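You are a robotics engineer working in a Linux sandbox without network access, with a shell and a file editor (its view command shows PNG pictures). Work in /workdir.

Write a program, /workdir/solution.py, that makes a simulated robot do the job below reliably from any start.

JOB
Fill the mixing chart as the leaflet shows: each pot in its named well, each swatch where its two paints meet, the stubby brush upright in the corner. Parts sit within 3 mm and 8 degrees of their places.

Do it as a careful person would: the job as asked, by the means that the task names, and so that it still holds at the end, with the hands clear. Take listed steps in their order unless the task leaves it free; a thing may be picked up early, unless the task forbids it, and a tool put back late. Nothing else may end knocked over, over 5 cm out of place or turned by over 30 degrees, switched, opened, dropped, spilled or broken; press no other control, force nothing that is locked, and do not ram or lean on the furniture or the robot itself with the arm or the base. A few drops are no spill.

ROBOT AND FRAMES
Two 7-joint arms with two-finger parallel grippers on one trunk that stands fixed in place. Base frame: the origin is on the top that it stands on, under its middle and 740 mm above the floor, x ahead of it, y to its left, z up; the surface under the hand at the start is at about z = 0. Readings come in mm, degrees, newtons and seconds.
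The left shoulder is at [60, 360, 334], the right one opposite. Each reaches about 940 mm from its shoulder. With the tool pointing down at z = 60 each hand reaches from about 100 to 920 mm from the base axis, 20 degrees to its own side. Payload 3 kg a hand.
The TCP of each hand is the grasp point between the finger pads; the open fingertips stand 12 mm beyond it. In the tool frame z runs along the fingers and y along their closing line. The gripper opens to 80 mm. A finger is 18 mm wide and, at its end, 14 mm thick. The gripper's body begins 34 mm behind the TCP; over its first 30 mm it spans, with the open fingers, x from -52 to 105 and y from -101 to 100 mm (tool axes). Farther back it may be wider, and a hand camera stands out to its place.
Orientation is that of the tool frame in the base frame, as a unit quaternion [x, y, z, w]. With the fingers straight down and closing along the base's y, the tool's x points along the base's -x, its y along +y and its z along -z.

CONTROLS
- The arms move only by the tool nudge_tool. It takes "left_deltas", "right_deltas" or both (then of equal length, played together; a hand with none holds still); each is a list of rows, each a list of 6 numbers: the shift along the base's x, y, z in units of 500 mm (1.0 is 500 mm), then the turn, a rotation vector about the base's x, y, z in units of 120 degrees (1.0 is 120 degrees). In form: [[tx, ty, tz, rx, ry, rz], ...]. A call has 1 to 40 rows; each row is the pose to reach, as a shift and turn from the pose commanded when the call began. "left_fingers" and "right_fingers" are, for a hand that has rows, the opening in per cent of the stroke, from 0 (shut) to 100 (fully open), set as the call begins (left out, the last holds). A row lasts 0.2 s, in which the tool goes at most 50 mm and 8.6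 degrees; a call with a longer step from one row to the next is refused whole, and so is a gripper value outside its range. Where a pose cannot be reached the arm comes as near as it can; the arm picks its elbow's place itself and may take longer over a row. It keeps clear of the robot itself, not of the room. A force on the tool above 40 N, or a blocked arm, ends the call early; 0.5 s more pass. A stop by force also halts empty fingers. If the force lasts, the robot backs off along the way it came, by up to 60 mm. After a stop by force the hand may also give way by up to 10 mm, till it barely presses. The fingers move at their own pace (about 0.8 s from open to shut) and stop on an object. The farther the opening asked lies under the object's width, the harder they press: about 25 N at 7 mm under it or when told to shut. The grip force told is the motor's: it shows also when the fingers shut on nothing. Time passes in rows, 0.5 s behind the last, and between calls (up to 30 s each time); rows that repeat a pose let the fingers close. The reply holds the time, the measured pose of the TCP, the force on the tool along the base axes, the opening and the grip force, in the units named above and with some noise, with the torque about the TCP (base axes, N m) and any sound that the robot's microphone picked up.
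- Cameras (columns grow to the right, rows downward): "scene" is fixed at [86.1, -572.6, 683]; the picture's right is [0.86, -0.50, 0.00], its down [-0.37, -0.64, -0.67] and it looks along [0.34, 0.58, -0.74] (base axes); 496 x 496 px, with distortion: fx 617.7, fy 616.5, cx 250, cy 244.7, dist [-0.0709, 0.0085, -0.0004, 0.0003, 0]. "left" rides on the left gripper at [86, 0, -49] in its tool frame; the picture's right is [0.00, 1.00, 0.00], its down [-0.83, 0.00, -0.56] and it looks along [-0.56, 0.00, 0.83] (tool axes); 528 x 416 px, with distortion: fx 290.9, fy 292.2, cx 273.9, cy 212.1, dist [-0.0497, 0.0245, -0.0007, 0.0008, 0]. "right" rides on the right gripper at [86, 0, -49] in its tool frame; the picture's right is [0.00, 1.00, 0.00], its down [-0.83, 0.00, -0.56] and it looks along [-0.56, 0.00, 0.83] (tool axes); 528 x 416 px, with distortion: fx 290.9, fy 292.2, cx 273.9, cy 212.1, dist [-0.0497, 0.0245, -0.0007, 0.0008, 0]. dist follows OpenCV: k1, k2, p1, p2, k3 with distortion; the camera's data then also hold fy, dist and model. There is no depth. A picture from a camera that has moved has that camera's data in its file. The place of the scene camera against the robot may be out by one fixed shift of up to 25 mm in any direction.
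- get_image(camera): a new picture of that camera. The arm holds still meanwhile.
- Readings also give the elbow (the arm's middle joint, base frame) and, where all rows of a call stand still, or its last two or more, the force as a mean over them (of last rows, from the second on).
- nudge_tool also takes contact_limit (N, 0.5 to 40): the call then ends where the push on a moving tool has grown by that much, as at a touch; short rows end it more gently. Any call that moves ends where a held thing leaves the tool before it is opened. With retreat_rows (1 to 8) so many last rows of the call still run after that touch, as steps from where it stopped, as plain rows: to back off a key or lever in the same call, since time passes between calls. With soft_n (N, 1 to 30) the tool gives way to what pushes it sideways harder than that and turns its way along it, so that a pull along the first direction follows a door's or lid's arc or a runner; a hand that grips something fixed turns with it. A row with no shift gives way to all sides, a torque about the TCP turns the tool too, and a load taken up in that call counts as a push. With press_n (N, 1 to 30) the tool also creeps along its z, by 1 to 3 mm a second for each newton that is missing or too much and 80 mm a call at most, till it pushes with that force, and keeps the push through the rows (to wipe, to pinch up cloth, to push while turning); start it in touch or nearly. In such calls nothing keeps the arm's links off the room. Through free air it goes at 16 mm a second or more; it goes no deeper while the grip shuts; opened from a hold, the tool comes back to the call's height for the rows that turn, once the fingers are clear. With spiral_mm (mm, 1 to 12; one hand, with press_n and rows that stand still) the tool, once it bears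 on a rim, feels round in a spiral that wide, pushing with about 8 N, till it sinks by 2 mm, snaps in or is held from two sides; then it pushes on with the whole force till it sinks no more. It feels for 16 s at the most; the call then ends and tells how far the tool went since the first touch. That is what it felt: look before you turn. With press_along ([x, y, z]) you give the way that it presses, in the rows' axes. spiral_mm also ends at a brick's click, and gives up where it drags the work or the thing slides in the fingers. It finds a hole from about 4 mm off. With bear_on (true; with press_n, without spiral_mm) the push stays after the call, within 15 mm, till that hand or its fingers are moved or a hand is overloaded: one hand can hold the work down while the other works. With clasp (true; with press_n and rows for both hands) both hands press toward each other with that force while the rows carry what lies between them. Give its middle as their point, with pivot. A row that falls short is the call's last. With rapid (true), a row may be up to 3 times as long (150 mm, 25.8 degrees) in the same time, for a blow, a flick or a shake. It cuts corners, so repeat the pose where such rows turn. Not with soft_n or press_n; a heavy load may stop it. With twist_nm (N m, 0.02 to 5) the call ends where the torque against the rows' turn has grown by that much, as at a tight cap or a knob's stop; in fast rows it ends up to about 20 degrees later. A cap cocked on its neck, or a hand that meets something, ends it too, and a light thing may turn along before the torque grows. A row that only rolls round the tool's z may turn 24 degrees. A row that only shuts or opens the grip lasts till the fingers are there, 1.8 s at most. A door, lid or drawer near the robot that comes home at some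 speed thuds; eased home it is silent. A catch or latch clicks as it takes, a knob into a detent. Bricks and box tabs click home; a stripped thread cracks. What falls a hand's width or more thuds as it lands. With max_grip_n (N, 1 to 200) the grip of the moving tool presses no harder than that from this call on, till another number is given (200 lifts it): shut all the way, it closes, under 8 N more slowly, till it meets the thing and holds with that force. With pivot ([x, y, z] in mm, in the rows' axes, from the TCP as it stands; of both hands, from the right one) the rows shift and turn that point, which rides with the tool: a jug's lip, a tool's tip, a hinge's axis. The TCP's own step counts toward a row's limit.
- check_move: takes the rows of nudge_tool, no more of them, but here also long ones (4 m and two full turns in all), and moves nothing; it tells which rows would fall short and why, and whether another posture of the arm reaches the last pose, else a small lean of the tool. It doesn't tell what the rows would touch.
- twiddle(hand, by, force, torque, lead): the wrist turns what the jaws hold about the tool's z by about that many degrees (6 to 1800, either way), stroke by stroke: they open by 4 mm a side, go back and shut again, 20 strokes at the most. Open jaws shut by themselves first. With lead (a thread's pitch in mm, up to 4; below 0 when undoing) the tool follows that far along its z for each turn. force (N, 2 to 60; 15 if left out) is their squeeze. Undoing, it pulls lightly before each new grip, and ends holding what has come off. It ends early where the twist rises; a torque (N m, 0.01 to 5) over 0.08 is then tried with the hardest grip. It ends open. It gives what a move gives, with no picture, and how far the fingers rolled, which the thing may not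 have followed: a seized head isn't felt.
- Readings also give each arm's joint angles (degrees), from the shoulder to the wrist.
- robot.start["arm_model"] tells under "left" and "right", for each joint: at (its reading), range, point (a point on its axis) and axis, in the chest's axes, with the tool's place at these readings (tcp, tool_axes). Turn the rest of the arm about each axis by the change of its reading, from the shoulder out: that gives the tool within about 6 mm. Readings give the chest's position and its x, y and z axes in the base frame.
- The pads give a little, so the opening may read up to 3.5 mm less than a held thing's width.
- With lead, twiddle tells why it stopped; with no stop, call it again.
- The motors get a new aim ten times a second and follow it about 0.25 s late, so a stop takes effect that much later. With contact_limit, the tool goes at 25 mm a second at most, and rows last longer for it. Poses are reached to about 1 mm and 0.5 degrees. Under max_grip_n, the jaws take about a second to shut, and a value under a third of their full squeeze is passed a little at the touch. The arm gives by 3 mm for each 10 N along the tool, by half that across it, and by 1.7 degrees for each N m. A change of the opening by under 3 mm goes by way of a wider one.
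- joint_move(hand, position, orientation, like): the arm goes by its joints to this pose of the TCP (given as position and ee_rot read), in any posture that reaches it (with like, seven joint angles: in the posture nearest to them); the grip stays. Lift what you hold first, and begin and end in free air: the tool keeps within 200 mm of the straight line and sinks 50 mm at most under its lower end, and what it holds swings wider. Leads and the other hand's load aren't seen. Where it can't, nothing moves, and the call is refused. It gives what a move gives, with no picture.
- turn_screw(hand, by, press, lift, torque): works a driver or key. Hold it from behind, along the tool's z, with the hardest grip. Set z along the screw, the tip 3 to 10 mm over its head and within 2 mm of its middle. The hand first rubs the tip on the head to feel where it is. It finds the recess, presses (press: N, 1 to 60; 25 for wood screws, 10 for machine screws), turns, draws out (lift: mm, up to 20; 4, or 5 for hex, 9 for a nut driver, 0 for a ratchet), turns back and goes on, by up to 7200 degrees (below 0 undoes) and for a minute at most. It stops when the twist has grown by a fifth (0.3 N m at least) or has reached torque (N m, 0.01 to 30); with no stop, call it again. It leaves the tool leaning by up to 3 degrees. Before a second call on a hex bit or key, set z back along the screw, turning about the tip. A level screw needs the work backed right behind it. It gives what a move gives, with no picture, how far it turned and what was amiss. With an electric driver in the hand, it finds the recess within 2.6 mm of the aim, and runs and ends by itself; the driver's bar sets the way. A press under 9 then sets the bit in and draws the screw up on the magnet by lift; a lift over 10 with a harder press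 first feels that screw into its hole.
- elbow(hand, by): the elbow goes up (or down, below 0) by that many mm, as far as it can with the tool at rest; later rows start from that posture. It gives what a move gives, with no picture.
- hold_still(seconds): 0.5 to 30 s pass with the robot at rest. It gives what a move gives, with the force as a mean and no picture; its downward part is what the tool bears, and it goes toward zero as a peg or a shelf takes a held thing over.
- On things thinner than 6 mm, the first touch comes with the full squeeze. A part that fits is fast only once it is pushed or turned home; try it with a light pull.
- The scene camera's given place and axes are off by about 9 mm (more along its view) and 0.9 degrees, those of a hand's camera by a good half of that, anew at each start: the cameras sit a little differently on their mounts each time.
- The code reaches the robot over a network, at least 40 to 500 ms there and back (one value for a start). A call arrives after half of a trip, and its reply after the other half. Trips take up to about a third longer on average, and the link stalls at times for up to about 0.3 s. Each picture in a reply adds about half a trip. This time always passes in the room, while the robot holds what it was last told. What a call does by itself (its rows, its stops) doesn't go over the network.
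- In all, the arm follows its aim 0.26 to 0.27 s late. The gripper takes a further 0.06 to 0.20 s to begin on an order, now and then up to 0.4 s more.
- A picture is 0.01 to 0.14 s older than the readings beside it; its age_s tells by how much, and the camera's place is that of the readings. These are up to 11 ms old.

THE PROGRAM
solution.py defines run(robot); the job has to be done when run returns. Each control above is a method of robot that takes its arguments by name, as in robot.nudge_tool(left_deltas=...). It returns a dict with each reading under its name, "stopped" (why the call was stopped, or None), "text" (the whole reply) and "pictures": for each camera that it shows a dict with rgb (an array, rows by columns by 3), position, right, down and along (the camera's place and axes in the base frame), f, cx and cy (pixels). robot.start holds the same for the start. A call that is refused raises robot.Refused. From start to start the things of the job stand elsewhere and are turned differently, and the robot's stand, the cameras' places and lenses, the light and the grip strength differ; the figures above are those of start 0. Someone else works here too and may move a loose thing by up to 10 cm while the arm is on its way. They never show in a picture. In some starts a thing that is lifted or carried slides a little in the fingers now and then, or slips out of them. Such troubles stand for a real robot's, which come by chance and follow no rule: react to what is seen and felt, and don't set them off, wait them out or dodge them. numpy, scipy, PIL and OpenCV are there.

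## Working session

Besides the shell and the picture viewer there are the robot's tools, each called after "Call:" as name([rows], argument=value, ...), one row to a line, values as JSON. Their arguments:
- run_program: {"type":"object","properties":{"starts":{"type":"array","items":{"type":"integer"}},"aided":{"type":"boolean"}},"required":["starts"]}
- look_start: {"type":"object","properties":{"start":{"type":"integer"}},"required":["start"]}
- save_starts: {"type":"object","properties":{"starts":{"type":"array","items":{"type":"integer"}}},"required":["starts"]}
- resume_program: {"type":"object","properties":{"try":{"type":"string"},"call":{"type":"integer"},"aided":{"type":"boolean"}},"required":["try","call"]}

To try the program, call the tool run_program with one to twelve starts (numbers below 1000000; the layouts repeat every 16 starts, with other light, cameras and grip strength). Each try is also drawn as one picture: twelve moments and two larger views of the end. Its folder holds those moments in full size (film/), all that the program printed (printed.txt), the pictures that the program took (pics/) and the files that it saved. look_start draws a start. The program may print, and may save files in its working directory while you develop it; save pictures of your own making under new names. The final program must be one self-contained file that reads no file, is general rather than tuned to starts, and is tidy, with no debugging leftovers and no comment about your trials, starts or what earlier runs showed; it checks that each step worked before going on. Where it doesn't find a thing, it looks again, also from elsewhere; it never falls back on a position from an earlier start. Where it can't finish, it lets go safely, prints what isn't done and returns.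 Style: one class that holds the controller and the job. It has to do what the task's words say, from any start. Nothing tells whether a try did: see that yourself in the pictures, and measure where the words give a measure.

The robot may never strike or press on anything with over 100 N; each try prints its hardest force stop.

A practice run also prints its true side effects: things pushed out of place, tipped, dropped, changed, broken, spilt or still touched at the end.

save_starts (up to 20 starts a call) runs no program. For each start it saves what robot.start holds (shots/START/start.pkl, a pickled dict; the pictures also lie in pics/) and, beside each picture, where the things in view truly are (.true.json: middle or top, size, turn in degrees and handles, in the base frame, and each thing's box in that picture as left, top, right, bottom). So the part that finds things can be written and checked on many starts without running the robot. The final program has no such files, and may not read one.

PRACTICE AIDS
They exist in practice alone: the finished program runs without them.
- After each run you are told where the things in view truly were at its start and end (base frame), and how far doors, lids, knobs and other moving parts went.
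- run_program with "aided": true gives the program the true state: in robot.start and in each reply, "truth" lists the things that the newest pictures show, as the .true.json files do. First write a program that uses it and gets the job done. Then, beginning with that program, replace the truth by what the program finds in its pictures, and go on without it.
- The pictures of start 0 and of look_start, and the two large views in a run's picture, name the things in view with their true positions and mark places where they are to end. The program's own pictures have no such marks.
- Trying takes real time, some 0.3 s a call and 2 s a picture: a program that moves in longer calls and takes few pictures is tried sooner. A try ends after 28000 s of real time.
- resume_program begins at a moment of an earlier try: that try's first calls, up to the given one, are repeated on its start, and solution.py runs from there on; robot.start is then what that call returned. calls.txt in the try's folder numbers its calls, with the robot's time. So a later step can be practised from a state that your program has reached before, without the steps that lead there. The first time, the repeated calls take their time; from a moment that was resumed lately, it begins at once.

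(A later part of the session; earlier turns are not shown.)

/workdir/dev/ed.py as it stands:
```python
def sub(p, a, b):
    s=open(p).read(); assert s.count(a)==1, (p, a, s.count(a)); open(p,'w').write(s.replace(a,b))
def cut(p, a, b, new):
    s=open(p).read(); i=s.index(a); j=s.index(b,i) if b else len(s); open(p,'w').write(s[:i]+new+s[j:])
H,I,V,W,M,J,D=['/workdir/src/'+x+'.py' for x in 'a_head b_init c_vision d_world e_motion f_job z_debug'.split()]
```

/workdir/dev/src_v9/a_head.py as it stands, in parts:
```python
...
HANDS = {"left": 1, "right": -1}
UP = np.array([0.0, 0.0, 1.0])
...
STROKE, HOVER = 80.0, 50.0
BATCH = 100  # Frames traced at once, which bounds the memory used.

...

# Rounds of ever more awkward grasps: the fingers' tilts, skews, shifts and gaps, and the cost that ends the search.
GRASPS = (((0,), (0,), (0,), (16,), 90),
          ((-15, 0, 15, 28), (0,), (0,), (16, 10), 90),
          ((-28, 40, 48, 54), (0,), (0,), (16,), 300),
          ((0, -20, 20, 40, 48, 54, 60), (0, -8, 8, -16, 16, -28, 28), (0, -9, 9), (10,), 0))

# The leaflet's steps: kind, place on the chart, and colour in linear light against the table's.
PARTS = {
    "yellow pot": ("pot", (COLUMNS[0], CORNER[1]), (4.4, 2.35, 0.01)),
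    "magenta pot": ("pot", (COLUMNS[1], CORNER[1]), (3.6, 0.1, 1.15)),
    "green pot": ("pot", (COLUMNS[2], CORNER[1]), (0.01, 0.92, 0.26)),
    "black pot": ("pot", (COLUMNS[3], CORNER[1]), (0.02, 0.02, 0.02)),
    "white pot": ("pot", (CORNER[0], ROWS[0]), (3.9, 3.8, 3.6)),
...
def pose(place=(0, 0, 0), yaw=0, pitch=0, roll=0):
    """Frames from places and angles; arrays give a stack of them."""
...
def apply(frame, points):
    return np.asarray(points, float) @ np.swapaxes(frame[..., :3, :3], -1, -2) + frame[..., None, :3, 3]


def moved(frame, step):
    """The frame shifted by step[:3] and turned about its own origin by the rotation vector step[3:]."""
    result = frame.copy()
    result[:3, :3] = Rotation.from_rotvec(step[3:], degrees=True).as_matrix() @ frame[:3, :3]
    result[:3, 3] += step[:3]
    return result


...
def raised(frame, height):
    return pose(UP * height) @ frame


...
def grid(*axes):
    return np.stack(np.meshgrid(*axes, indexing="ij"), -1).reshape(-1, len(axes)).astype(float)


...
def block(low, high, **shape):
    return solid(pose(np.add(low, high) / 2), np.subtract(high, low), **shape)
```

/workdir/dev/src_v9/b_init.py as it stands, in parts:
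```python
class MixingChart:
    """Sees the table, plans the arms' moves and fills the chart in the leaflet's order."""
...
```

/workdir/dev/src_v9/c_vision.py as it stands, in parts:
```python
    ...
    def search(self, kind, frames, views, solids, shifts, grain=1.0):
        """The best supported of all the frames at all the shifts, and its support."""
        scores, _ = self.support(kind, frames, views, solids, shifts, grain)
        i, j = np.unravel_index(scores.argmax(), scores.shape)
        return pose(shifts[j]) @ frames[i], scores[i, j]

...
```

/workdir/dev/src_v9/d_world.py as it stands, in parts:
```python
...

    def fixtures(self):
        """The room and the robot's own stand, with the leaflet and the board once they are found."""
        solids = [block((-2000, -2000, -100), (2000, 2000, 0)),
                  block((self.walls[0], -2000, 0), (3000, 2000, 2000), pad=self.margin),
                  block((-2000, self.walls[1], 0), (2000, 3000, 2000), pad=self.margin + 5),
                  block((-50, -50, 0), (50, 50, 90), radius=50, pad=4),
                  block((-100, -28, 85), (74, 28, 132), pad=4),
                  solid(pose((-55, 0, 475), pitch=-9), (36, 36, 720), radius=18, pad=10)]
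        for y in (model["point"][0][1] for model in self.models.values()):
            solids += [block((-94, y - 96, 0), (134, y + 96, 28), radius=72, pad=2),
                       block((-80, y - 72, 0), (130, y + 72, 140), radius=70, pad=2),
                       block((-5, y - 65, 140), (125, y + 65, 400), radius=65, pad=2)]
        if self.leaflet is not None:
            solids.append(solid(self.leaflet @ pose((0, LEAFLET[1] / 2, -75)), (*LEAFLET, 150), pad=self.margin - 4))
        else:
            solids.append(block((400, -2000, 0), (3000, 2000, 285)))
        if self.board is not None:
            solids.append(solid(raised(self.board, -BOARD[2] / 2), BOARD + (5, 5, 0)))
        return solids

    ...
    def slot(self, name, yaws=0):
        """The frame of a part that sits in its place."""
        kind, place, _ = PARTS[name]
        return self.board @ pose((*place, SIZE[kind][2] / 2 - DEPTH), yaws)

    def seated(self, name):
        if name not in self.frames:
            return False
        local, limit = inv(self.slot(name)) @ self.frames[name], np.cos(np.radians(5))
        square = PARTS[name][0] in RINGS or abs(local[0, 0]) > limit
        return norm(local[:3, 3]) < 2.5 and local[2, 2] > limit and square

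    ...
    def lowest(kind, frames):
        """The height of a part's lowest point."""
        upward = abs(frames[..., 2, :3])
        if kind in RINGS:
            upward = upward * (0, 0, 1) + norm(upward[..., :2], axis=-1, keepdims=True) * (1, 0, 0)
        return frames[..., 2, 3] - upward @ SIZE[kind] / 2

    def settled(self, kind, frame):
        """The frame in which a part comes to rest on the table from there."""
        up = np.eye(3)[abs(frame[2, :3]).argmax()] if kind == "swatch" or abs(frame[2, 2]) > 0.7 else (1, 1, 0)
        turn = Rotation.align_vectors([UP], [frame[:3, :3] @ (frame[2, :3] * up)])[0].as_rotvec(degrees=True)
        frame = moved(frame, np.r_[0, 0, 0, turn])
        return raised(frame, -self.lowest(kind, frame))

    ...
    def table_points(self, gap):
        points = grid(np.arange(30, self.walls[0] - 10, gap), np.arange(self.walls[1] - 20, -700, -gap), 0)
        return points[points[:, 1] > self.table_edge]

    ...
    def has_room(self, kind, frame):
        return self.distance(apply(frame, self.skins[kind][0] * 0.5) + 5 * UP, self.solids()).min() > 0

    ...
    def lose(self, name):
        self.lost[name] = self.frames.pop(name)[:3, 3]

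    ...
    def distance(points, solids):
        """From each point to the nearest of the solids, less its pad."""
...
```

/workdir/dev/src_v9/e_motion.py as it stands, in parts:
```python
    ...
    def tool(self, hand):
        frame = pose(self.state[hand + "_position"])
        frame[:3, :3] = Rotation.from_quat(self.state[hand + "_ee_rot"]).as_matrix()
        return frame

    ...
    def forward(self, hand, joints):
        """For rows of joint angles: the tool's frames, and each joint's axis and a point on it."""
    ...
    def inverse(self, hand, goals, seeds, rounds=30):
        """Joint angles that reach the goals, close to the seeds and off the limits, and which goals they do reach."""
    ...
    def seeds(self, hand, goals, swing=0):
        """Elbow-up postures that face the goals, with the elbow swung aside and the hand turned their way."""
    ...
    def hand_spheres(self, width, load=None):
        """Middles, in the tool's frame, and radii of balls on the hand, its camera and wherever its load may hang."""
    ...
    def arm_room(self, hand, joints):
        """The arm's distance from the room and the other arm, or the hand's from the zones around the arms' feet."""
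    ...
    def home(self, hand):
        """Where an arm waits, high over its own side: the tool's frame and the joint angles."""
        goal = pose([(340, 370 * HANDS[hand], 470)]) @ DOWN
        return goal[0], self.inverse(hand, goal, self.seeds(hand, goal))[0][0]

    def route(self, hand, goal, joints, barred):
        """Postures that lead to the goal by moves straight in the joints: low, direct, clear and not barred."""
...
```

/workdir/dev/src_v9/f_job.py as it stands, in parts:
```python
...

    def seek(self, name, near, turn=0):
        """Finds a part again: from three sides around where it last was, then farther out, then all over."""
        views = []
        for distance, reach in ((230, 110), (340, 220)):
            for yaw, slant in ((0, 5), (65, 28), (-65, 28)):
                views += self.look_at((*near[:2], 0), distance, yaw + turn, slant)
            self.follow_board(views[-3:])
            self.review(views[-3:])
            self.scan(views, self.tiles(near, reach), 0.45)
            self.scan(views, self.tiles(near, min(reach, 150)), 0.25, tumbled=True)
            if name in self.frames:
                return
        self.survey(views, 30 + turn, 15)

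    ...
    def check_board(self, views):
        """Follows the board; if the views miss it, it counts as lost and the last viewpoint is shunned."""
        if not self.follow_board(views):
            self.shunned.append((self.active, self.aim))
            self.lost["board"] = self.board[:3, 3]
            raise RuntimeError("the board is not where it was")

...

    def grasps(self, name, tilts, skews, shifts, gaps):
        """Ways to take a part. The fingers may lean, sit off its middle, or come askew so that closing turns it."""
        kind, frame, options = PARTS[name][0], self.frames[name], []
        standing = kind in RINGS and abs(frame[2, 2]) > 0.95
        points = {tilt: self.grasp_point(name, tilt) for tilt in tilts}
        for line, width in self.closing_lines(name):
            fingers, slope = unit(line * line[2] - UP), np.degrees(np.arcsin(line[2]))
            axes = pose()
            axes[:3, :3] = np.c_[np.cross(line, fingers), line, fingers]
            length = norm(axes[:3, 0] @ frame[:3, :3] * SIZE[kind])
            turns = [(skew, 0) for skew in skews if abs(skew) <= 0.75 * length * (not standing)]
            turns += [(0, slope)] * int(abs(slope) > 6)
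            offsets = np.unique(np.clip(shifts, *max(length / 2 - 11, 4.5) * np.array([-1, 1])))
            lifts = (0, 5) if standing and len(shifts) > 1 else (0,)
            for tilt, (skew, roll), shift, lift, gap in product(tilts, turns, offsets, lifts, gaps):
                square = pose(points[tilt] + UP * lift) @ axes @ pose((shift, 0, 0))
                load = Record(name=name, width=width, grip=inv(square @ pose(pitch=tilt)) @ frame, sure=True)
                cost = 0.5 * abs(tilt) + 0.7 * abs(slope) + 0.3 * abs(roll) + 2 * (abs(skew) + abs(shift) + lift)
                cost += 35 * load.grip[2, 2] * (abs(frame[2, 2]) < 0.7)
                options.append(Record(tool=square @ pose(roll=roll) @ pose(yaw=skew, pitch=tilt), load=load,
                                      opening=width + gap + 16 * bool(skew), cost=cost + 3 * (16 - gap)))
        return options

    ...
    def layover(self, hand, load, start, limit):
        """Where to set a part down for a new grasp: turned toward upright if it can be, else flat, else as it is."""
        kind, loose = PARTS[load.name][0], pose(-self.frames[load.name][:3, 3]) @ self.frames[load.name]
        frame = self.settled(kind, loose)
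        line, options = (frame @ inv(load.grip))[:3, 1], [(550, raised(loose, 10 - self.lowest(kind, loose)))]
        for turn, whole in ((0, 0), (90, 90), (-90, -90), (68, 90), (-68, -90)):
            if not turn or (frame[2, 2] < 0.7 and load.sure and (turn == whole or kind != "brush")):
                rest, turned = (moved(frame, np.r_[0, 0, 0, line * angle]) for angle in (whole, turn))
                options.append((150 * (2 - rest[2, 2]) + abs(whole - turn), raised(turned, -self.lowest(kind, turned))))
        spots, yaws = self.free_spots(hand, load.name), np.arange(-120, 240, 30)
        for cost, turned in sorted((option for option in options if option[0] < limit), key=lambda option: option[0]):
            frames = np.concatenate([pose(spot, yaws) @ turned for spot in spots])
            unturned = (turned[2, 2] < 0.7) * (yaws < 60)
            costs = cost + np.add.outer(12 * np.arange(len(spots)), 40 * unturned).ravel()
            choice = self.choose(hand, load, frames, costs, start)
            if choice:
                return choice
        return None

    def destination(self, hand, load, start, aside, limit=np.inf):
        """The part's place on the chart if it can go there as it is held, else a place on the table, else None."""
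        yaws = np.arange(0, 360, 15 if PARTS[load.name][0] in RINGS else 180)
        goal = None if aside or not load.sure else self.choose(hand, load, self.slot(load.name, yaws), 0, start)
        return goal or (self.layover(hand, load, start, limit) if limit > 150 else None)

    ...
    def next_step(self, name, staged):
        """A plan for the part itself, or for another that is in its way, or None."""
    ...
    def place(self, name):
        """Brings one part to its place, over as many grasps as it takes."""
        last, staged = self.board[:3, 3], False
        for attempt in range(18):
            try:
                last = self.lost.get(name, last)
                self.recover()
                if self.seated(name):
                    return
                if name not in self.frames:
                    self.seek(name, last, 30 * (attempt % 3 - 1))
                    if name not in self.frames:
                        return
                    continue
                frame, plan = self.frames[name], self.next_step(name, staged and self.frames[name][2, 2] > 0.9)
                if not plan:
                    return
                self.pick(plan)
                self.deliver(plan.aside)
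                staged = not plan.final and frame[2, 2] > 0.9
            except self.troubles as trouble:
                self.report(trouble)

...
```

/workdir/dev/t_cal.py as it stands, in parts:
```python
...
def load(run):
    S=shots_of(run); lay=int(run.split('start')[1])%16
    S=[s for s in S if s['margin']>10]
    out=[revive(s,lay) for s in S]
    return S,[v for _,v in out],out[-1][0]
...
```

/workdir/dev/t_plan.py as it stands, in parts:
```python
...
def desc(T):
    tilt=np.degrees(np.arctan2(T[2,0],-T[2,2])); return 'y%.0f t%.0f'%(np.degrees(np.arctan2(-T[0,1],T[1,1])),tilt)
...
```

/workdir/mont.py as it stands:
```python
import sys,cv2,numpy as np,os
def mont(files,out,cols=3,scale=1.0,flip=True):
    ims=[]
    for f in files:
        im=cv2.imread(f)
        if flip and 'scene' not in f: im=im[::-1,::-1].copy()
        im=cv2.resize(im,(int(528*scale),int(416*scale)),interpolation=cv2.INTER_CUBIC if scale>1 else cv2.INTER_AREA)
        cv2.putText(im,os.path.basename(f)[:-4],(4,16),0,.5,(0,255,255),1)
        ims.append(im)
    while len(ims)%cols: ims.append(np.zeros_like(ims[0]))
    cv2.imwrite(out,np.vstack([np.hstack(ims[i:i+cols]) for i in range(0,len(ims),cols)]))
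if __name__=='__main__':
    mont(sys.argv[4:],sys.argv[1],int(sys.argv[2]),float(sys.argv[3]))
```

View /workdir/pics/m.png

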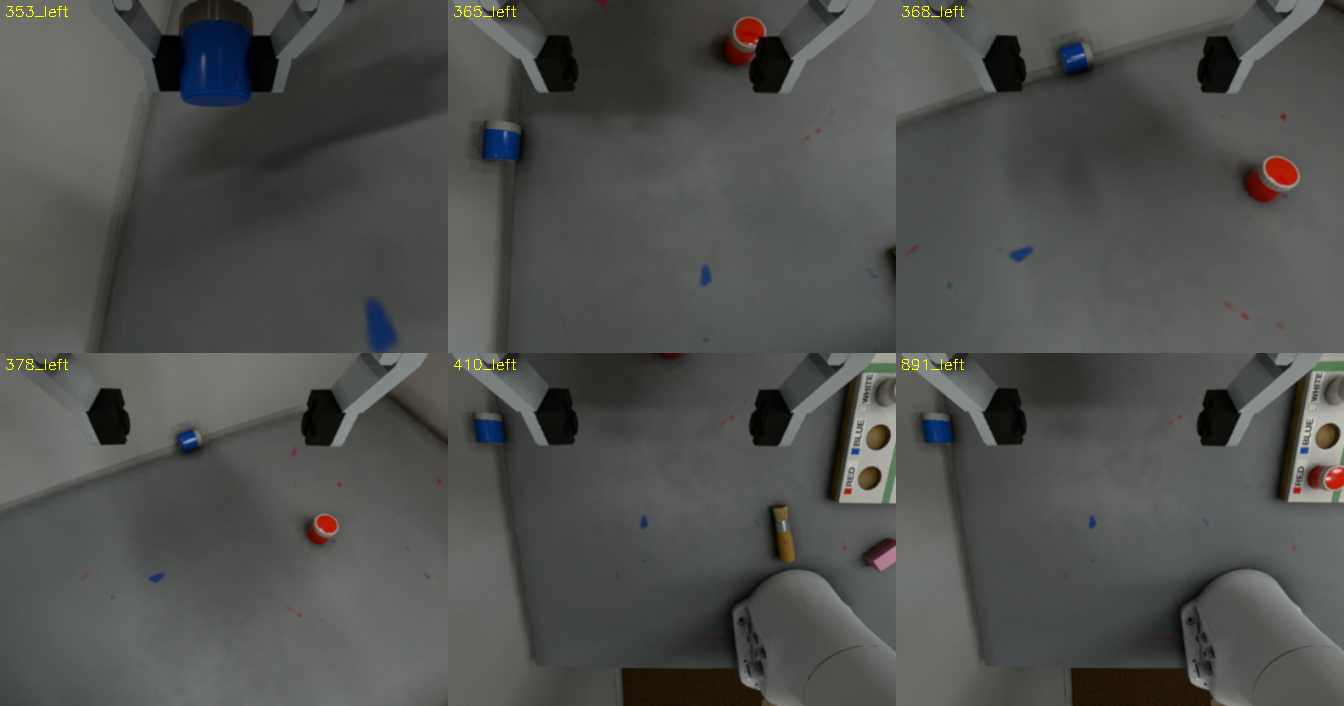

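```bash
cd /workdir && P=runs/028_start199/pics; ls $P | grep png | awk -F_ '$1>=285 && $1<=365' | tr '\n' ' '; python3 - <<'E'
import glob,json,os
for f in sorted(glob.glob('/workdir/runs/028_start199/pics/*t.json')):
    n=int(os.path.basename(f).split('_')[0]); d=json.load(open(f))
    if 300<=n<=362: print(n,[round(x) for x in d['position']],[round(x,2) for x in d['along']])
E
python3 mont.py pics/m.png 4 0.62 $(ls $P/*t.png | awk -F/ '{split($4,a,"_"); if (a[1]>=300 && a[1]<=362) print}')
```

```text
287_left.png 301_left.png 305_left.png 316_left.png 319_left.png 322_left.png 326_left.png 329_left.png 332_left.png 338_left.png 353_left.png 360_left.png 365_left.png 301 [461, 272, 94] [-0.85, 0.23, -0.47]
305 [245, 510, 160] [0.07, 0.07, -0.99]
316 [298, 300, 228] [0.09, 0.0, -1.0]
319 [276, 270, 223] [0.19, 0.13, -0.97]
322 [297, 347, 223] [0.09, -0.21, -0.97]
326 [289, 300, 338] [0.09, -0.0, -1.0]
329 [333, 142, 299] [-0.04, 0.47, -0.88]
332 [286, 369, 330] [0.1, -0.21, -0.97]
338 [325, 436, 160] [-0.05, -0.09, -1.0]
353 [220, 588, 130] [0.45, 0.51, -0.73]
360 [220, 589, 130] [0.45, 0.51, -0.73]
```

View /workdir/pics/m.png

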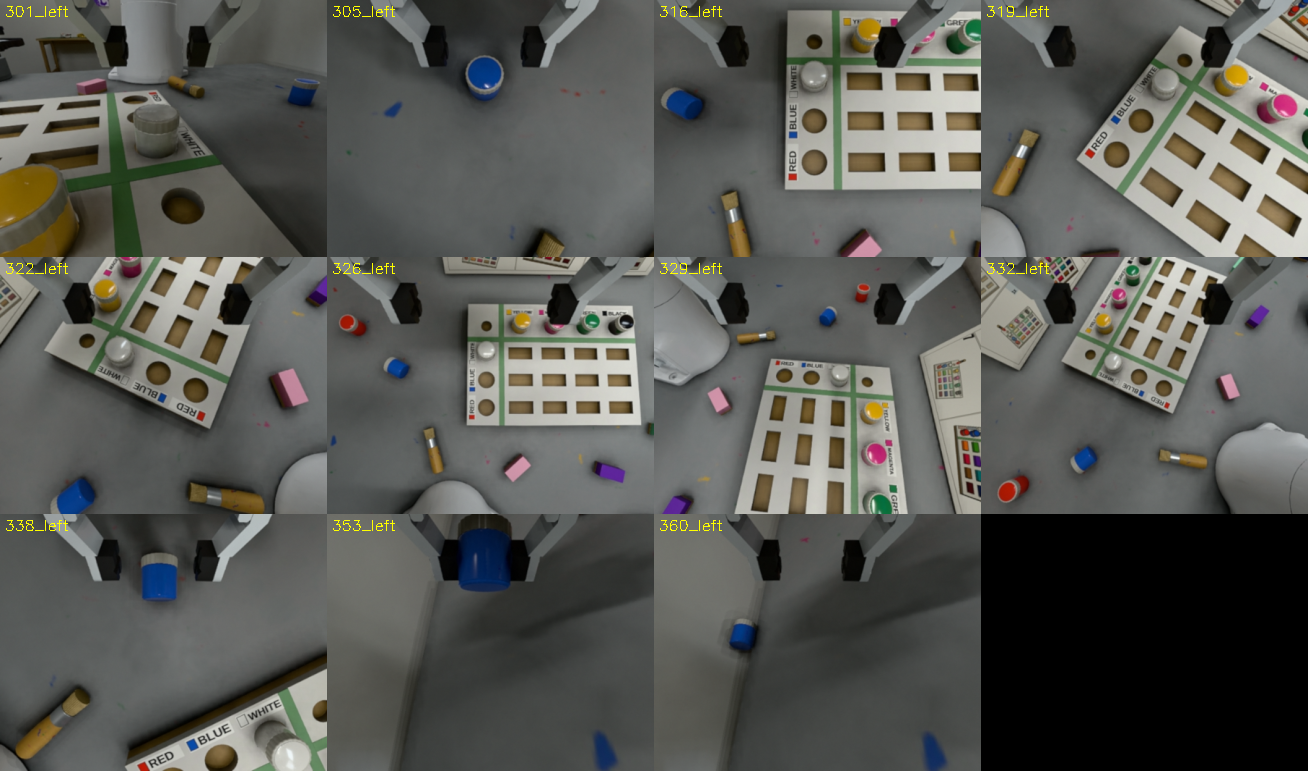

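```bash
cd /workdir && cat > /tmp/e.py <<'E'
exec(open('/workdir/dev/ed.py').read())
sub(H,'''BATCH = 100  #''','''VERGE = 40.0  # How far a wall may stand behind the line at which the table is seen to end.
BATCH = 100  #''')
sub(W,'''    def fixtures(self):
        """The room and the robot's own stand, with the leaflet and the board once they are found."""
        solids = [block((-2000, -2000, -100), (2000, 2000, 0)),
                  block((self.walls[0], -2000, 0), (3000, 2000, 2000), pad=self.margin),
                  block((-2000, self.walls[1], 0), (2000, 3000, 2000), pad=self.margin + 5),
''','''    def bounds(self):
        """How far ahead and to the left the arms may go: short of the table's ends, or as far as a part has got."""
        outlines = [apply(frame, self.shapes[PARTS[name][0]][0])[:, :2] - 2
                    for name, frame in {**self.lost, **self.frames}.items() if name in PARTS]
        return np.vstack([np.subtract(self.walls, (self.margin, self.margin + 5)), *outlines]).max(0)

    def fixtures(self):
        """The room and the robot's own stand, with the leaflet and the board once they are found."""
        (back, side), (ahead, left) = np.add(self.walls, VERGE), self.bounds()
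        solids = [block((-2000, -2000, -100), (2000, 2000, 0)),
                  block((back, -2000, 0), (3000, 2000, 2000), pad=back - ahead),
                  block((-2000, side, 0), (2000, 3000, 2000), pad=side - left),
''')
sub(W,'''        points = grid(np.arange(30, self.walls[0] - 10, gap), np.arange(self.walls[1] - 20, -700, -gap), 0)
''','''        back, side = np.add(self.walls, VERGE / 3)
        points = grid(np.arange(back, 10, -gap), np.arange(side, -700, -gap), 0)
''')
sub(W,"+ 5 * UP, self.solids()).min() > 0","+ 5 * UP, self.solids()[3:]).min() > 0")
sub(W,"self.lost[name] = self.frames.pop(name)[:3, 3]","self.lost[name] = self.frames.pop(name)")
sub(J,'self.lost["board"] = self.board[:3, 3]','self.lost["board"] = self.board')
sub(J,'''    def seek(self, name, near, turn=0):
        """Finds a part again: from three sides around where it last was, then farther out, then all over."""
        views = []
''','''    def seek(self, name, last, turn=0):
        """Finds a part again: from three sides around its last frame, then farther out, then all over."""
        views, near = [], last[:3, 3]
''')
sub(J,"last, staged = self.board[:3, 3], False","last, staged = self.board, False")
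sub(J,'''        for turn, whole in ((0, 0), (90, 90), (-90, -90), (68, 90), (-68, -90)):
            if not turn or (frame[2, 2] < 0.7 and load.sure and (turn == whole or kind != "brush")):
                rest, turned = (moved(frame, np.r_[0, 0, 0, line * angle]) for angle in (whole, turn))
                options.append((150 * (2 - rest[2, 2]) + abs(whole - turn), raised(turned, -self.lowest(kind, turned))))
''','''        for turn, lean in product((0, 90, -90), (0, 22, -22)) if load.sure else [(0, 0)]:
            rest, turned = (moved(frame, np.r_[0, 0, 0, line * angle]) for angle in (turn, turn + lean))
            if not lean or (rest[2, 2] > 0.7 and kind != "brush") or (kind == "swatch" and lean * turn < 0):
                options.append((150 * (2 - rest[2, 2]) + abs(lean), raised(turned, -self.lowest(kind, turned))))
''')
E
python3 /tmp/e.py; grep -n "self.lost" src/*.py | cut -c1-150; cat dev/t_plan.py | head -40; ls dev
```

```text
src/b_init.py:15:        self.frames, self.lost, self.shunned, self.biases = {}, {}, [], {}
src/d_world.py:6:                    for name, frame in {**self.lost, **self.frames}.items() if name in PARTS]
src/d_world.py:171:                    self.lost.pop(find.name, None)
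src/d_world.py:189:        self.lost[name] = self.frames.pop(name)
src/f_job.py:103:            self.lost["board"] = self.board
src/f_job.py:250:        if self.lost:
src/f_job.py:251:            raise RuntimeError(f"not where it was: {', '.join(self.lost)}")
src/f_job.py:376:        if self.lost.pop("board", None) is not None:
src/f_job.py:379:            if self.lost:
src/f_job.py:380:                name = next(iter(self.lost))
src/f_job.py:381:                self.seek(name, self.lost[name])
src/f_job.py:382:                self.lost.pop(name, None)
src/f_job.py:389:                last = self.lost.get(name, last)
exec(open('/workdir/dev/vt.py').read())
cv2.setNumThreads(1)
def desc(T):
    tilt=np.degrees(np.arctan2(T[2,0],-T[2,2])); return 'y%.0f t%.0f'%(np.degrees(np.arctan2(-T[0,1],T[1,1])),tilt)
for s in map(int,sys.argv[1:]):
    st=pickle.load(open(f'/workdir/shots/{s}/start.pkl','rb')); J=MixingChart(Record(Refused=KeyError,start=st))
    J.board,J.fix,(J.leaflet,J.walls,J.table_edge),J.frames=pickle.load(open(f'/workdir/dev/world{s}.pkl','rb'))
    J.walls=[J.walls[0]+11,J.walls[1]-5]; J.margin=7
    def put(h,q):
        F=J.forward(h,q[None])[0][0]; J.state[h+'_joint angles']=q; J.state[h+'_position']=F[:3,3]; J.state[h+'_ee_rot']=Rotation.from_matrix(F[:3,:3]).as_quat(); J.state[h+'_width']=30
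    for h in HANDS: put(h,J.home(h)[1])
    t0=time.time(); vias=0; picks=0
    for n in PARTS:
        staged=False
        for k in range(5):
            if J.seated(n): break
            t=time.time(); p=J.next_step(n,staged)
            if not p: print(s,n,J.frames[n][:3,3],'NO PLAN'); break
            h=p.hand; m=p.load.name; picks+=1
            if J.active not in (None,h): put(J.active,J.home(J.active)[1])
            J.active=h
            try:
                r1=J.route(h,raised(p.tool,HOVER),p.joints,set()); put(h,p.joints); J.load=p.load
                g=J.destination(h,p.load,p.joints,p.aside)
                r2=J.route(h,raised(g.frame@inv(p.load.grip),HOVER),g.joints,set())
            except RuntimeError as e: print(s,n,e); r1=r2=[]
            put(h,g.joints); J.load=None; vias+=len(r1)+len(r2)-2
            if p.cost>14.5 or not g.final: print(s,m.ljust(17),J.frames[m][:3,3].round(),h,desc(p.tool),'z%.0f'%p.tool[2,3],'w',p.opening,'cost %.0f'%p.cost,'slot' if g.final else g.frame[:3,3].round(),len(r1),len(r2),'%.1fs'%(time.time()-t))
            J.frames[m]=g.frame; staged=not g.final
    print(s,'total %.0f s'%(time.time()-t0),'vias',vias,'picks',picks,flush=True)
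__pycache__
ba.py
base.py
cal.pkl
cal0.pkl
cal_ring.py
cal_swatch.py
data.py
ed.py
ends.py
final_v9.py
kin.py
measure.py
mosaic.py
room.pkl
src_v1
src_v2
src_v3
src_v4
src_v5
src_v6
src_v6a
src_v7
src_v8
src_v9
t_cal.py
t_gauge.py
t_leaf.py
t_plan.py
t_scan.py
vt.py
world0.pkl
world1.pkl
world10.pkl
world11.pkl
world12.pkl
world13.pkl
world14.pkl
world15.pkl
world2.pkl
world3.pkl
world4.pkl
world5.pkl
world6.pkl
world7.pkl
world8.pkl
world9.pkl
x_leaf.py
z.py
```

```bash
cd /workdir && cat > /tmp/e.py <<'E'
exec(open('/workdir/dev/ed.py').read())
sub(J,'if not lean or (rest[2, 2] > 0.7 and kind != "brush") or (kind == "swatch" and lean * turn < 0):','if not lean or (kind != "brush" and lean * turn <= 0):')
E
python3 /tmp/e.py; cat > dev/t_wall.py <<'E'
exec(open('/workdir/dev/t_plan.py').read().split('for s in map')[0])
from multiprocessing import Pool
def one(a):
    s,wall,along,yaw=a
    st=pickle.load(open(f'/workdir/shots/{s}/start.pkl','rb')); J=MixingChart(Record(Refused=KeyError,start=st))
    J.board,J.fix,(J.leaflet,J.walls,J.table_edge),J.frames=pickle.load(open(f'/workdir/dev/world{s}.pkl','rb'))
    J.walls=[743,J.board[1,3]+593]; J.margin=7
    def put(h,q):
        F=J.forward(h,q[None])[0][0]; J.state[h+'_joint angles']=q; J.state[h+'_position']=F[:3,3]; J.state[h+'_ee_rot']=Rotation.from_matrix(F[:3,:3]).as_quat(); J.state[h+'_width']=30
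    for h in HANDS: put(h,J.home(h)[1])
    for n in list(PARTS)[:5]: J.frames[n]=J.slot(n)
    n='blue pot'; F=pose((along,along,14.5),yaw,90); F[wall,3]+=(770,J.board[1,3]+630)[wall]-apply(F,J.shapes['pot'][0])[:,wall].max(); J.frames[n]=F
    out='%s '%(a,); t=time.time()
    for k in range(6):
        if J.seated(n): break
        p=J.next_step(n,False)
        if not p: out+='NO PLAN'; break
        h=p.hand; m=p.load.name
        if J.active not in (None,h): put(J.active,J.home(J.active)[1])
        J.active=h
        try:
            r1=J.route(h,raised(p.tool,HOVER),p.joints,[]); put(h,p.joints); J.load=p.load; J.frames[m]=raised(J.frames[m],HOVER)
            g=J.destination(h,p.load,p.joints,p.aside)
            r2=J.route(h,raised(g.frame@inv(p.load.grip),HOVER),g.joints,[])
        except RuntimeError as e: out+=str(e); break
        put(h,g.joints); J.load=None
        out+='| %s %s w%d c%.0f '%(m[:4],desc(p.tool),p.opening,p.cost)
        J.frames[m]=g.frame if g.final else J.settled(PARTS[m][0],g.frame)
    return out+' %s %.0fs'%(J.seated(n),time.time()-t)
with Pool(2) as p: print('\n'.join(p.map(one,[(7,1,x,y) for x in (327,520) for y in (0,180,20,50,90)]+[(7,1,180,0),(7,0,560,90),(7,0,-250,90),(13,1,400,0)],1)))
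E
python3 dev/t_wall.py; sed -n 340,352p runs/028_start199/calls.txt | tr '\n' ';'; grep -c get_image runs/028_start199/calls.txt; ls runs/028_start199/pics/*t.png | grep -v /000 | sort -t/ -k4 -n | grep -n "/360_"; grep get_image runs/028_start199/calls.txt | awk 'NR>=66 && NR<=74 {printf "%d:%s ",NR,$1}'
```

```text
(7, 1, 327, 0) NO PLAN False 2s
(7, 1, 327, 180) NO PLAN False 2s
(7, 1, 327, 20) NO PLAN False 1s
(7, 1, 327, 50) NO PLAN False 2s
(7, 1, 327, 90) NO PLAN False 1s
(7, 1, 520, 0) NO PLAN False 2s
(7, 1, 520, 180) NO PLAN False 1s
(7, 1, 520, 20) NO PLAN False 1s
(7, 1, 520, 50) NO PLAN False 1s
(7, 1, 520, 90) NO PLAN False 1s
(7, 1, 180, 0) NO PLAN False 2s
(7, 0, 560, 90) NO PLAN False 1s
(7, 0, -250, 90) NO PLAN False 2s
(13, 1, 400, 0) NO PLAN False 1s
340 756.6 s hold_still;341 757.0 s get_image;342 759.3 s joint_move;343 760.8 s hold_still;344 761.3 s get_image;345 764.8 s joint_move;346 767.1 s joint_move;347 769.7 s joint_move;348 771.1 s hold_still;349 771.6 s get_image;350 773.8 s joint_move;351 775.4 s hold_still;352 775.9 s get_image;175
61:runs/028_start199/pics/360_left.png
66:328 67:331 68:335 69:338 70:341 71:344 72:349 73:352 74:355 
```

```bash
cd /workdir && cat > /tmp/w.py <<'E'
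src=open('/workdir/dev/t_wall.py').read().split("    out='%s")[0]+"    return J\n"
exec(src)
J=one((7,1,327,0)); n='blue pot'; print(J.bounds(),J.frames[n][:3,3])
S=J.solids()
for g in J.grasps(n,*GRASPS[3][:4]):
    if g.opening!=45 or g.tool[1,2]<0.3: continue
    P,R=J.hand_spheres(g.opening); D=np.array([J.distance(apply(g.tool,P),[b])-R for b in S]); i,j=np.unravel_index(D.argmin(),D.shape)
    q,ok=J.inverse('left',g.tool[None],J.seeds('left',g.tool[None]))
    print(desc(g.tool),g.tool[:3,3].round(1),'room %.1f'%D.min(),'solid',i,P[j],'floor %.1f wall %.1f'%(D[0].min(),D[2].min()),ok,J.arm_room('left',q).round())
E
python3 /tmp/w.py
```

```text
[736.   797.44] [327.   784.43  14.5 ]
y90 t-20 [327.  788.9  16.9] room -24.2 solid 2 [-47. -11. -48.] floor 3.1 wall -24.2 [ True] [-9.]
y90 t-20 [327.  784.4  16.9] room -19.7 solid 2 [-47. -11. -48.] floor 3.1 wall -19.7 [ True] [-5.]
y90 t-20 [327.  779.9  16.9] room -15.2 solid 2 [-47. -11. -48.] floor 3.1 wall -15.2 [ True] [-0.]
y-90 t20 [327.  779.9  16.9] room -70.8 solid 2 [ 95.   0. -70.] floor 3.1 wall -70.8 [ True] [-0.]
y-90 t20 [327.  784.4  16.9] room -75.3 solid 2 [ 95.   0. -70.] floor 3.1 wall -75.3 [ True] [-5.]
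y-90 t20 [327.  788.9  16.9] room -79.8 solid 2 [ 95.   0. -70.] floor 3.1 wall -79.8 [ True] [-9.]
y-90 t40 [327.  779.9  17.5] room -33.3 solid 2 [ 95.   0. -70.] floor 3.3 wall -33.3 [ True] [30.]
y-90 t40 [327.  784.4  17.5] room -37.8 solid 2 [ 95.   0. -70.] floor 3.3 wall -37.8 [ True] [25.]
y-90 t40 [327.  788.9  17.5] room -42.3 solid 2 [ 95.   0. -70.] floor 3.3 wall -42.3 [ True] [21.]
y-90 t48 [327.  779.9  17.2] room -17.0 solid 2 [ 95.   0. -70.] floor 3.3 wall -17.0 [ True] [32.]
y-90 t48 [327.  784.4  17.2] room -21.5 solid 2 [ 95.   0. -70.] floor 3.3 wall -21.5 [ True] [32.]
y-90 t48 [327.  788.9  17.2] room -26.0 solid 2 [ 95.   0. -70.] floor 3.3 wall -26.0 [ True] [31.]
y-90 t54 [327.  779.9  16.8] room -4.7 solid 2 [ 95.   0. -70.] floor 2.0 wall -4.7 [ True] [24.]
y-90 t54 [327.  784.4  16.8] room -9.2 solid 2 [ 95.   0. -70.] floor 2.0 wall -9.2 [ True] [24.]
y-90 t54 [327.  788.9  16.8] room -13.7 solid 2 [ 95.   0. -70.] floor 2.0 wall -13.7 [ True] [24.]
y-90 t60 [327.  779.9  16.3] room -5.4 solid 0 [-47. -11. -48.] floor -5.4 wall 3.4 [ True] [14.]
y-90 t60 [327.  784.4  16.3] room -5.4 solid 0 [-47. -11. -48.] floor -5.4 wall -1.1 [ True] [14.]
y-90 t60 [327.  788.9  16.3] room -5.6 solid 2 [  7.  -24.5  10. ] floor -5.4 wall -5.6 [ True] [14.]
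```

```bash
cd /workdir && cat > /tmp/e.py <<'E'
exec(open('/workdir/dev/ed.py').read())
cut(H,'# Rounds of ever','# The leaflet\'s steps','''# Rounds of ever more awkward grasps: the fingers' tilts, skews, shifts and gaps, how far short of a full hold they
# stop, and the cost that ends the search.
SKEWS = (0, -8, 8, -16, 16, -28, 28)
GRASPS = (((0,), (0,), (0,), (16,), 0, 90),
          ((-15, 0, 15, 28), (0,), (0,), (16, 10), 0, 90),
          ((-28, 40, 48, 54), (0,), (0,), (16,), 0, 300),
          ((0, -20, 20, 40, 48, 54, 60), SKEWS, (0, -9, 9), (10,), 0, np.inf),
          ((-35, -32, 0, 54, 57), SKEWS, (0, -9, 9), (10,), 7, 0))

''')
sub(J,'def grasps(self, name, tilts, skews, shifts, gaps):','def grasps(self, name, tilts, skews, shifts, gaps, short):')
sub(J,'''                load = Record(name=name, width=width, grip=inv(square @ pose(pitch=tilt)) @ frame, sure=True)
''','''                leaning = pose(pitch=tilt) @ pose((0, 0, -short))
                load = Record(name=name, width=width, grip=inv(square @ leaning) @ frame, sure=True)
''')
sub(J,'pose(roll=roll) @ pose(yaw=skew, pitch=tilt), load=load,','pose(roll=roll) @ pose(yaw=skew) @ leaning, load=load,')
E
python3 /tmp/e.py; python3 dev/t_wall.py; grep get_image runs/028_start199/calls.txt | awk 'NR>=58 && NR<=62 {printf "%d:%s ",NR,$1}'; sed -n 292,312p runs/028_start199/calls.txt | tr '\n' ';'
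```

```text
(7, 1, 327, 0) | blue y-90 t57 w45 c56 | blue y-120 t-15 w46 c-2 | blue y45 t28 w46 c14  True 18s
(7, 1, 327, 180) | blue y-90 t57 w45 c56 | blue y-30 t28 w51 c14 | blue y-60 t48 w46 c-2 | blue y45 t28 w46 c14  True 40s
(7, 1, 327, 20) | blue y-70 t54 w45 c54 | blue y-10 t28 w51 c14 | blue y140 t40 w46 c-2 | blue y50 t28 w46 c14  True 43s
(7, 1, 327, 50) NO PLAN False 2s
(7, 1, 327, 90) | blue y-90 t57 w40 c76 | blue y-0 t-28 w46 c-2 | blue y45 t28 w46 c14  True 27s
(7, 1, 520, 0) | blue y-90 t57 w45 c56 | blue y-0 t28 w51 c14 | blue y150 t40 w46 c-2 | blue y45 t28 w46 c14  True 42s
(7, 1, 520, 180) | blue y-90 t57 w45 c56 | blue y-90 t40 w46 c-2 | blue y45 t28 w46 c14  True 27s
(7, 1, 520, 20) | blue y-70 t54 w45 c54 | blue y-10 t28 w51 c14 | blue y140 t40 w46 c-2 | blue y50 t28 w46 c14  True 35s
(7, 1, 520, 50) | blue y-114 t54 w56 c118 | blue y-160 t40 w46 c-2 | blue y50 t28 w46 c14  True 21s
(7, 1, 520, 90) | blue y-90 t57 w40 c76 | blue y-0 t-28 w46 c-2 | blue y45 t28 w46 c14  True 17s
(7, 1, 180, 0) | blue y-82 t57 w61 c72 | blue y-0 t28 w51 c14 | blue y150 t40 w46 c-2 | blue y45 t28 w46 c14  True 27s
(7, 0, 560, 90) | blue y-0 t-35 w45 c45 | blue y120 t-15 w46 c-2 | blue y-120 t-28 w46 c14  True 14s
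(7, 0, -250, 90) | blue y-0 t-35 w45 c45 | blue y30 t-15 w46 c-2 | blue y-30 t0 w46 c0  True 16s
(13, 1, 400, 0) no clear way for the arm False 9s
58:288 59:293 60:304 61:310 62:315 292 664.3 s hold_still;293 664.8 s get_image;294 666.4 s nudge_tool;295 669.4 s nudge_tool;296 671.4 s nudge_tool;297 673.0 s nudge_tool;298 675.9 s joint_move;299 680.2 s joint_move;300 683.4 s joint_move;301 685.5 s joint_move;302 687.6 s joint_move;303 689.1 s hold_still;304 689.7 s get_image;305 693.4 s nudge_tool;306 694.8 s nudge_tool;307 696.7 s nudge_tool;308 698.3 s nudge_tool;309 699.7 s hold_still;310 700.2 s get_image;311 703.3 s joint_move;312 705.1 s joint_move;
```

```bash
cd /workdir && md5sum solution.py dev/final_v9.py && wc -l src/*.py solution.py && awk 'length>120' src/[a-y]_*.py && diff -r dev/src_v9 src
```

```text
cec52f9819bda571769a6b221ac7d100  solution.py
cec52f9819bda571769a6b221ac7d100  dev/final_v9.py
   136 src/a_head.py
    17 src/b_init.py
   254 src/c_vision.py
   253 src/d_world.py
   265 src/e_motion.py
   455 src/f_job.py
    94 src/z_debug.py
     2 src/z_final.py
  1369 solution.py
  2845 total
diff -r dev/src_v9/a_head.py src/a_head.py
18a19
> VERGE = 40.0  # How far a wall may stand behind the line at which the table is seen to end.
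39,43c40,47
< # Rounds of ever more awkward grasps: the fingers' tilts, skews, shifts and gaps, and the cost that ends the search.
< GRASPS = (((0,), (0,), (0,), (16,), 90),
<           ((-15, 0, 15, 28), (0,), (0,), (16, 10), 90),
<           ((-28, 40, 48, 54), (0,), (0,), (16,), 300),
<           ((0, -20, 20, 40, 48, 54, 60), (0, -8, 8, -16, 16, -28, 28), (0, -9, 9), (10,), 0))
---
> # Rounds of ever more awkward grasps: the fingers' tilts, skews, shifts and gaps, how far short of a full hold they
> # stop, and the cost that ends the search.
> SKEWS = (0, -8, 8, -16, 16, -28, 28)
> GRASPS = (((0,), (0,), (0,), (16,), 0, 90),
>           ((-15, 0, 15, 28), (0,), (0,), (16, 10), 0, 90),
>           ((-28, 40, 48, 54), (0,), (0,), (16,), 0, 300),
>           ((0, -20, 20, 40, 48, 54, 60), SKEWS, (0, -9, 9), (10,), 0, np.inf),
>           ((-35, -32, 0, 54, 57), SKEWS, (0, -9, 9), (10,), 7, 0))
diff -r dev/src_v9/d_world.py src/d_world.py
2a3,8
>     def bounds(self):
>         """How far ahead and to the left the arms may go: short of the table's ends, or as far as a part has got."""
>         outlines = [apply(frame, self.shapes[PARTS[name][0]][0])[:, :2] - 2
>                     for name, frame in {**self.lost, **self.frames}.items() if name in PARTS]
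>         return np.vstack([np.subtract(self.walls, (self.margin, self.margin + 5)), *outlines]).max(0)
> 
4a11
>         (back, side), (ahead, left) = np.add(self.walls, VERGE), self.bounds()
6,7c13,14
<                   block((self.walls[0], -2000, 0), (3000, 2000, 2000), pad=self.margin),
<                   block((-2000, self.walls[1], 0), (2000, 3000, 2000), pad=self.margin + 5),
---
>                   block((back, -2000, 0), (3000, 2000, 2000), pad=back - ahead),
>                   block((-2000, side, 0), (2000, 3000, 2000), pad=side - left),
76c83,84
<         points = grid(np.arange(30, self.walls[0] - 10, gap), np.arange(self.walls[1] - 20, -700, -gap), 0)
---
>         back, side = np.add(self.walls, VERGE / 3)
>         points = grid(np.arange(back, 10, -gap), np.arange(side, -700, -gap), 0)
153c161
<         return self.distance(apply(frame, self.skins[kind][0] * 0.5) + 5 * UP, self.solids()).min() > 0
---
>         return self.distance(apply(frame, self.skins[kind][0] * 0.5) + 5 * UP, self.solids()[3:]).min() > 0
181c189
<         self.lost[name] = self.frames.pop(name)[:3, 3]
---
>         self.lost[name] = self.frames.pop(name)
diff -r dev/src_v9/f_job.py src/f_job.py
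73,75c73,75
<     def seek(self, name, near, turn=0):
<         """Finds a part again: from three sides around where it last was, then farther out, then all over."""
<         views = []
---
>     def seek(self, name, last, turn=0):
>         """Finds a part again: from three sides around its last frame, then farther out, then all over."""
>         views, near = [], last[:3, 3]
103c103
<             self.lost["board"] = self.board[:3, 3]
---
>             self.lost["board"] = self.board
131c131
<     def grasps(self, name, tilts, skews, shifts, gaps):
---
>     def grasps(self, name, tilts, skews, shifts, gaps, short):
147c147,148
<                 load = Record(name=name, width=width, grip=inv(square @ pose(pitch=tilt)) @ frame, sure=True)
---
>                 leaning = pose(pitch=tilt) @ pose((0, 0, -short))
>                 load = Record(name=name, width=width, grip=inv(square @ leaning) @ frame, sure=True)
150c151
<                 options.append(Record(tool=square @ pose(roll=roll) @ pose(yaw=skew, pitch=tilt), load=load,
---
>                 options.append(Record(tool=square @ pose(roll=roll) @ pose(yaw=skew) @ leaning, load=load,
182,185c183,186
<         for turn, whole in ((0, 0), (90, 90), (-90, -90), (68, 90), (-68, -90)):
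<             if not turn or (frame[2, 2] < 0.7 and load.sure and (turn == whole or kind != "brush")):
<                 rest, turned = (moved(frame, np.r_[0, 0, 0, line * angle]) for angle in (whole, turn))
<                 options.append((150 * (2 - rest[2, 2]) + abs(whole - turn), raised(turned, -self.lowest(kind, turned))))
---
>         for turn, lean in product((0, 90, -90), (0, 22, -22)) if load.sure else [(0, 0)]:
>             rest, turned = (moved(frame, np.r_[0, 0, 0, line * angle]) for angle in (turn, turn + lean))
>             if not lean or (kind != "brush" and lean * turn <= 0):
>                 options.append((150 * (2 - rest[2, 2]) + abs(lean), raised(turned, -self.lowest(kind, turned))))
386c387
<         last, staged = self.board[:3, 3], False
---
>         last, staged = self.board, False
```

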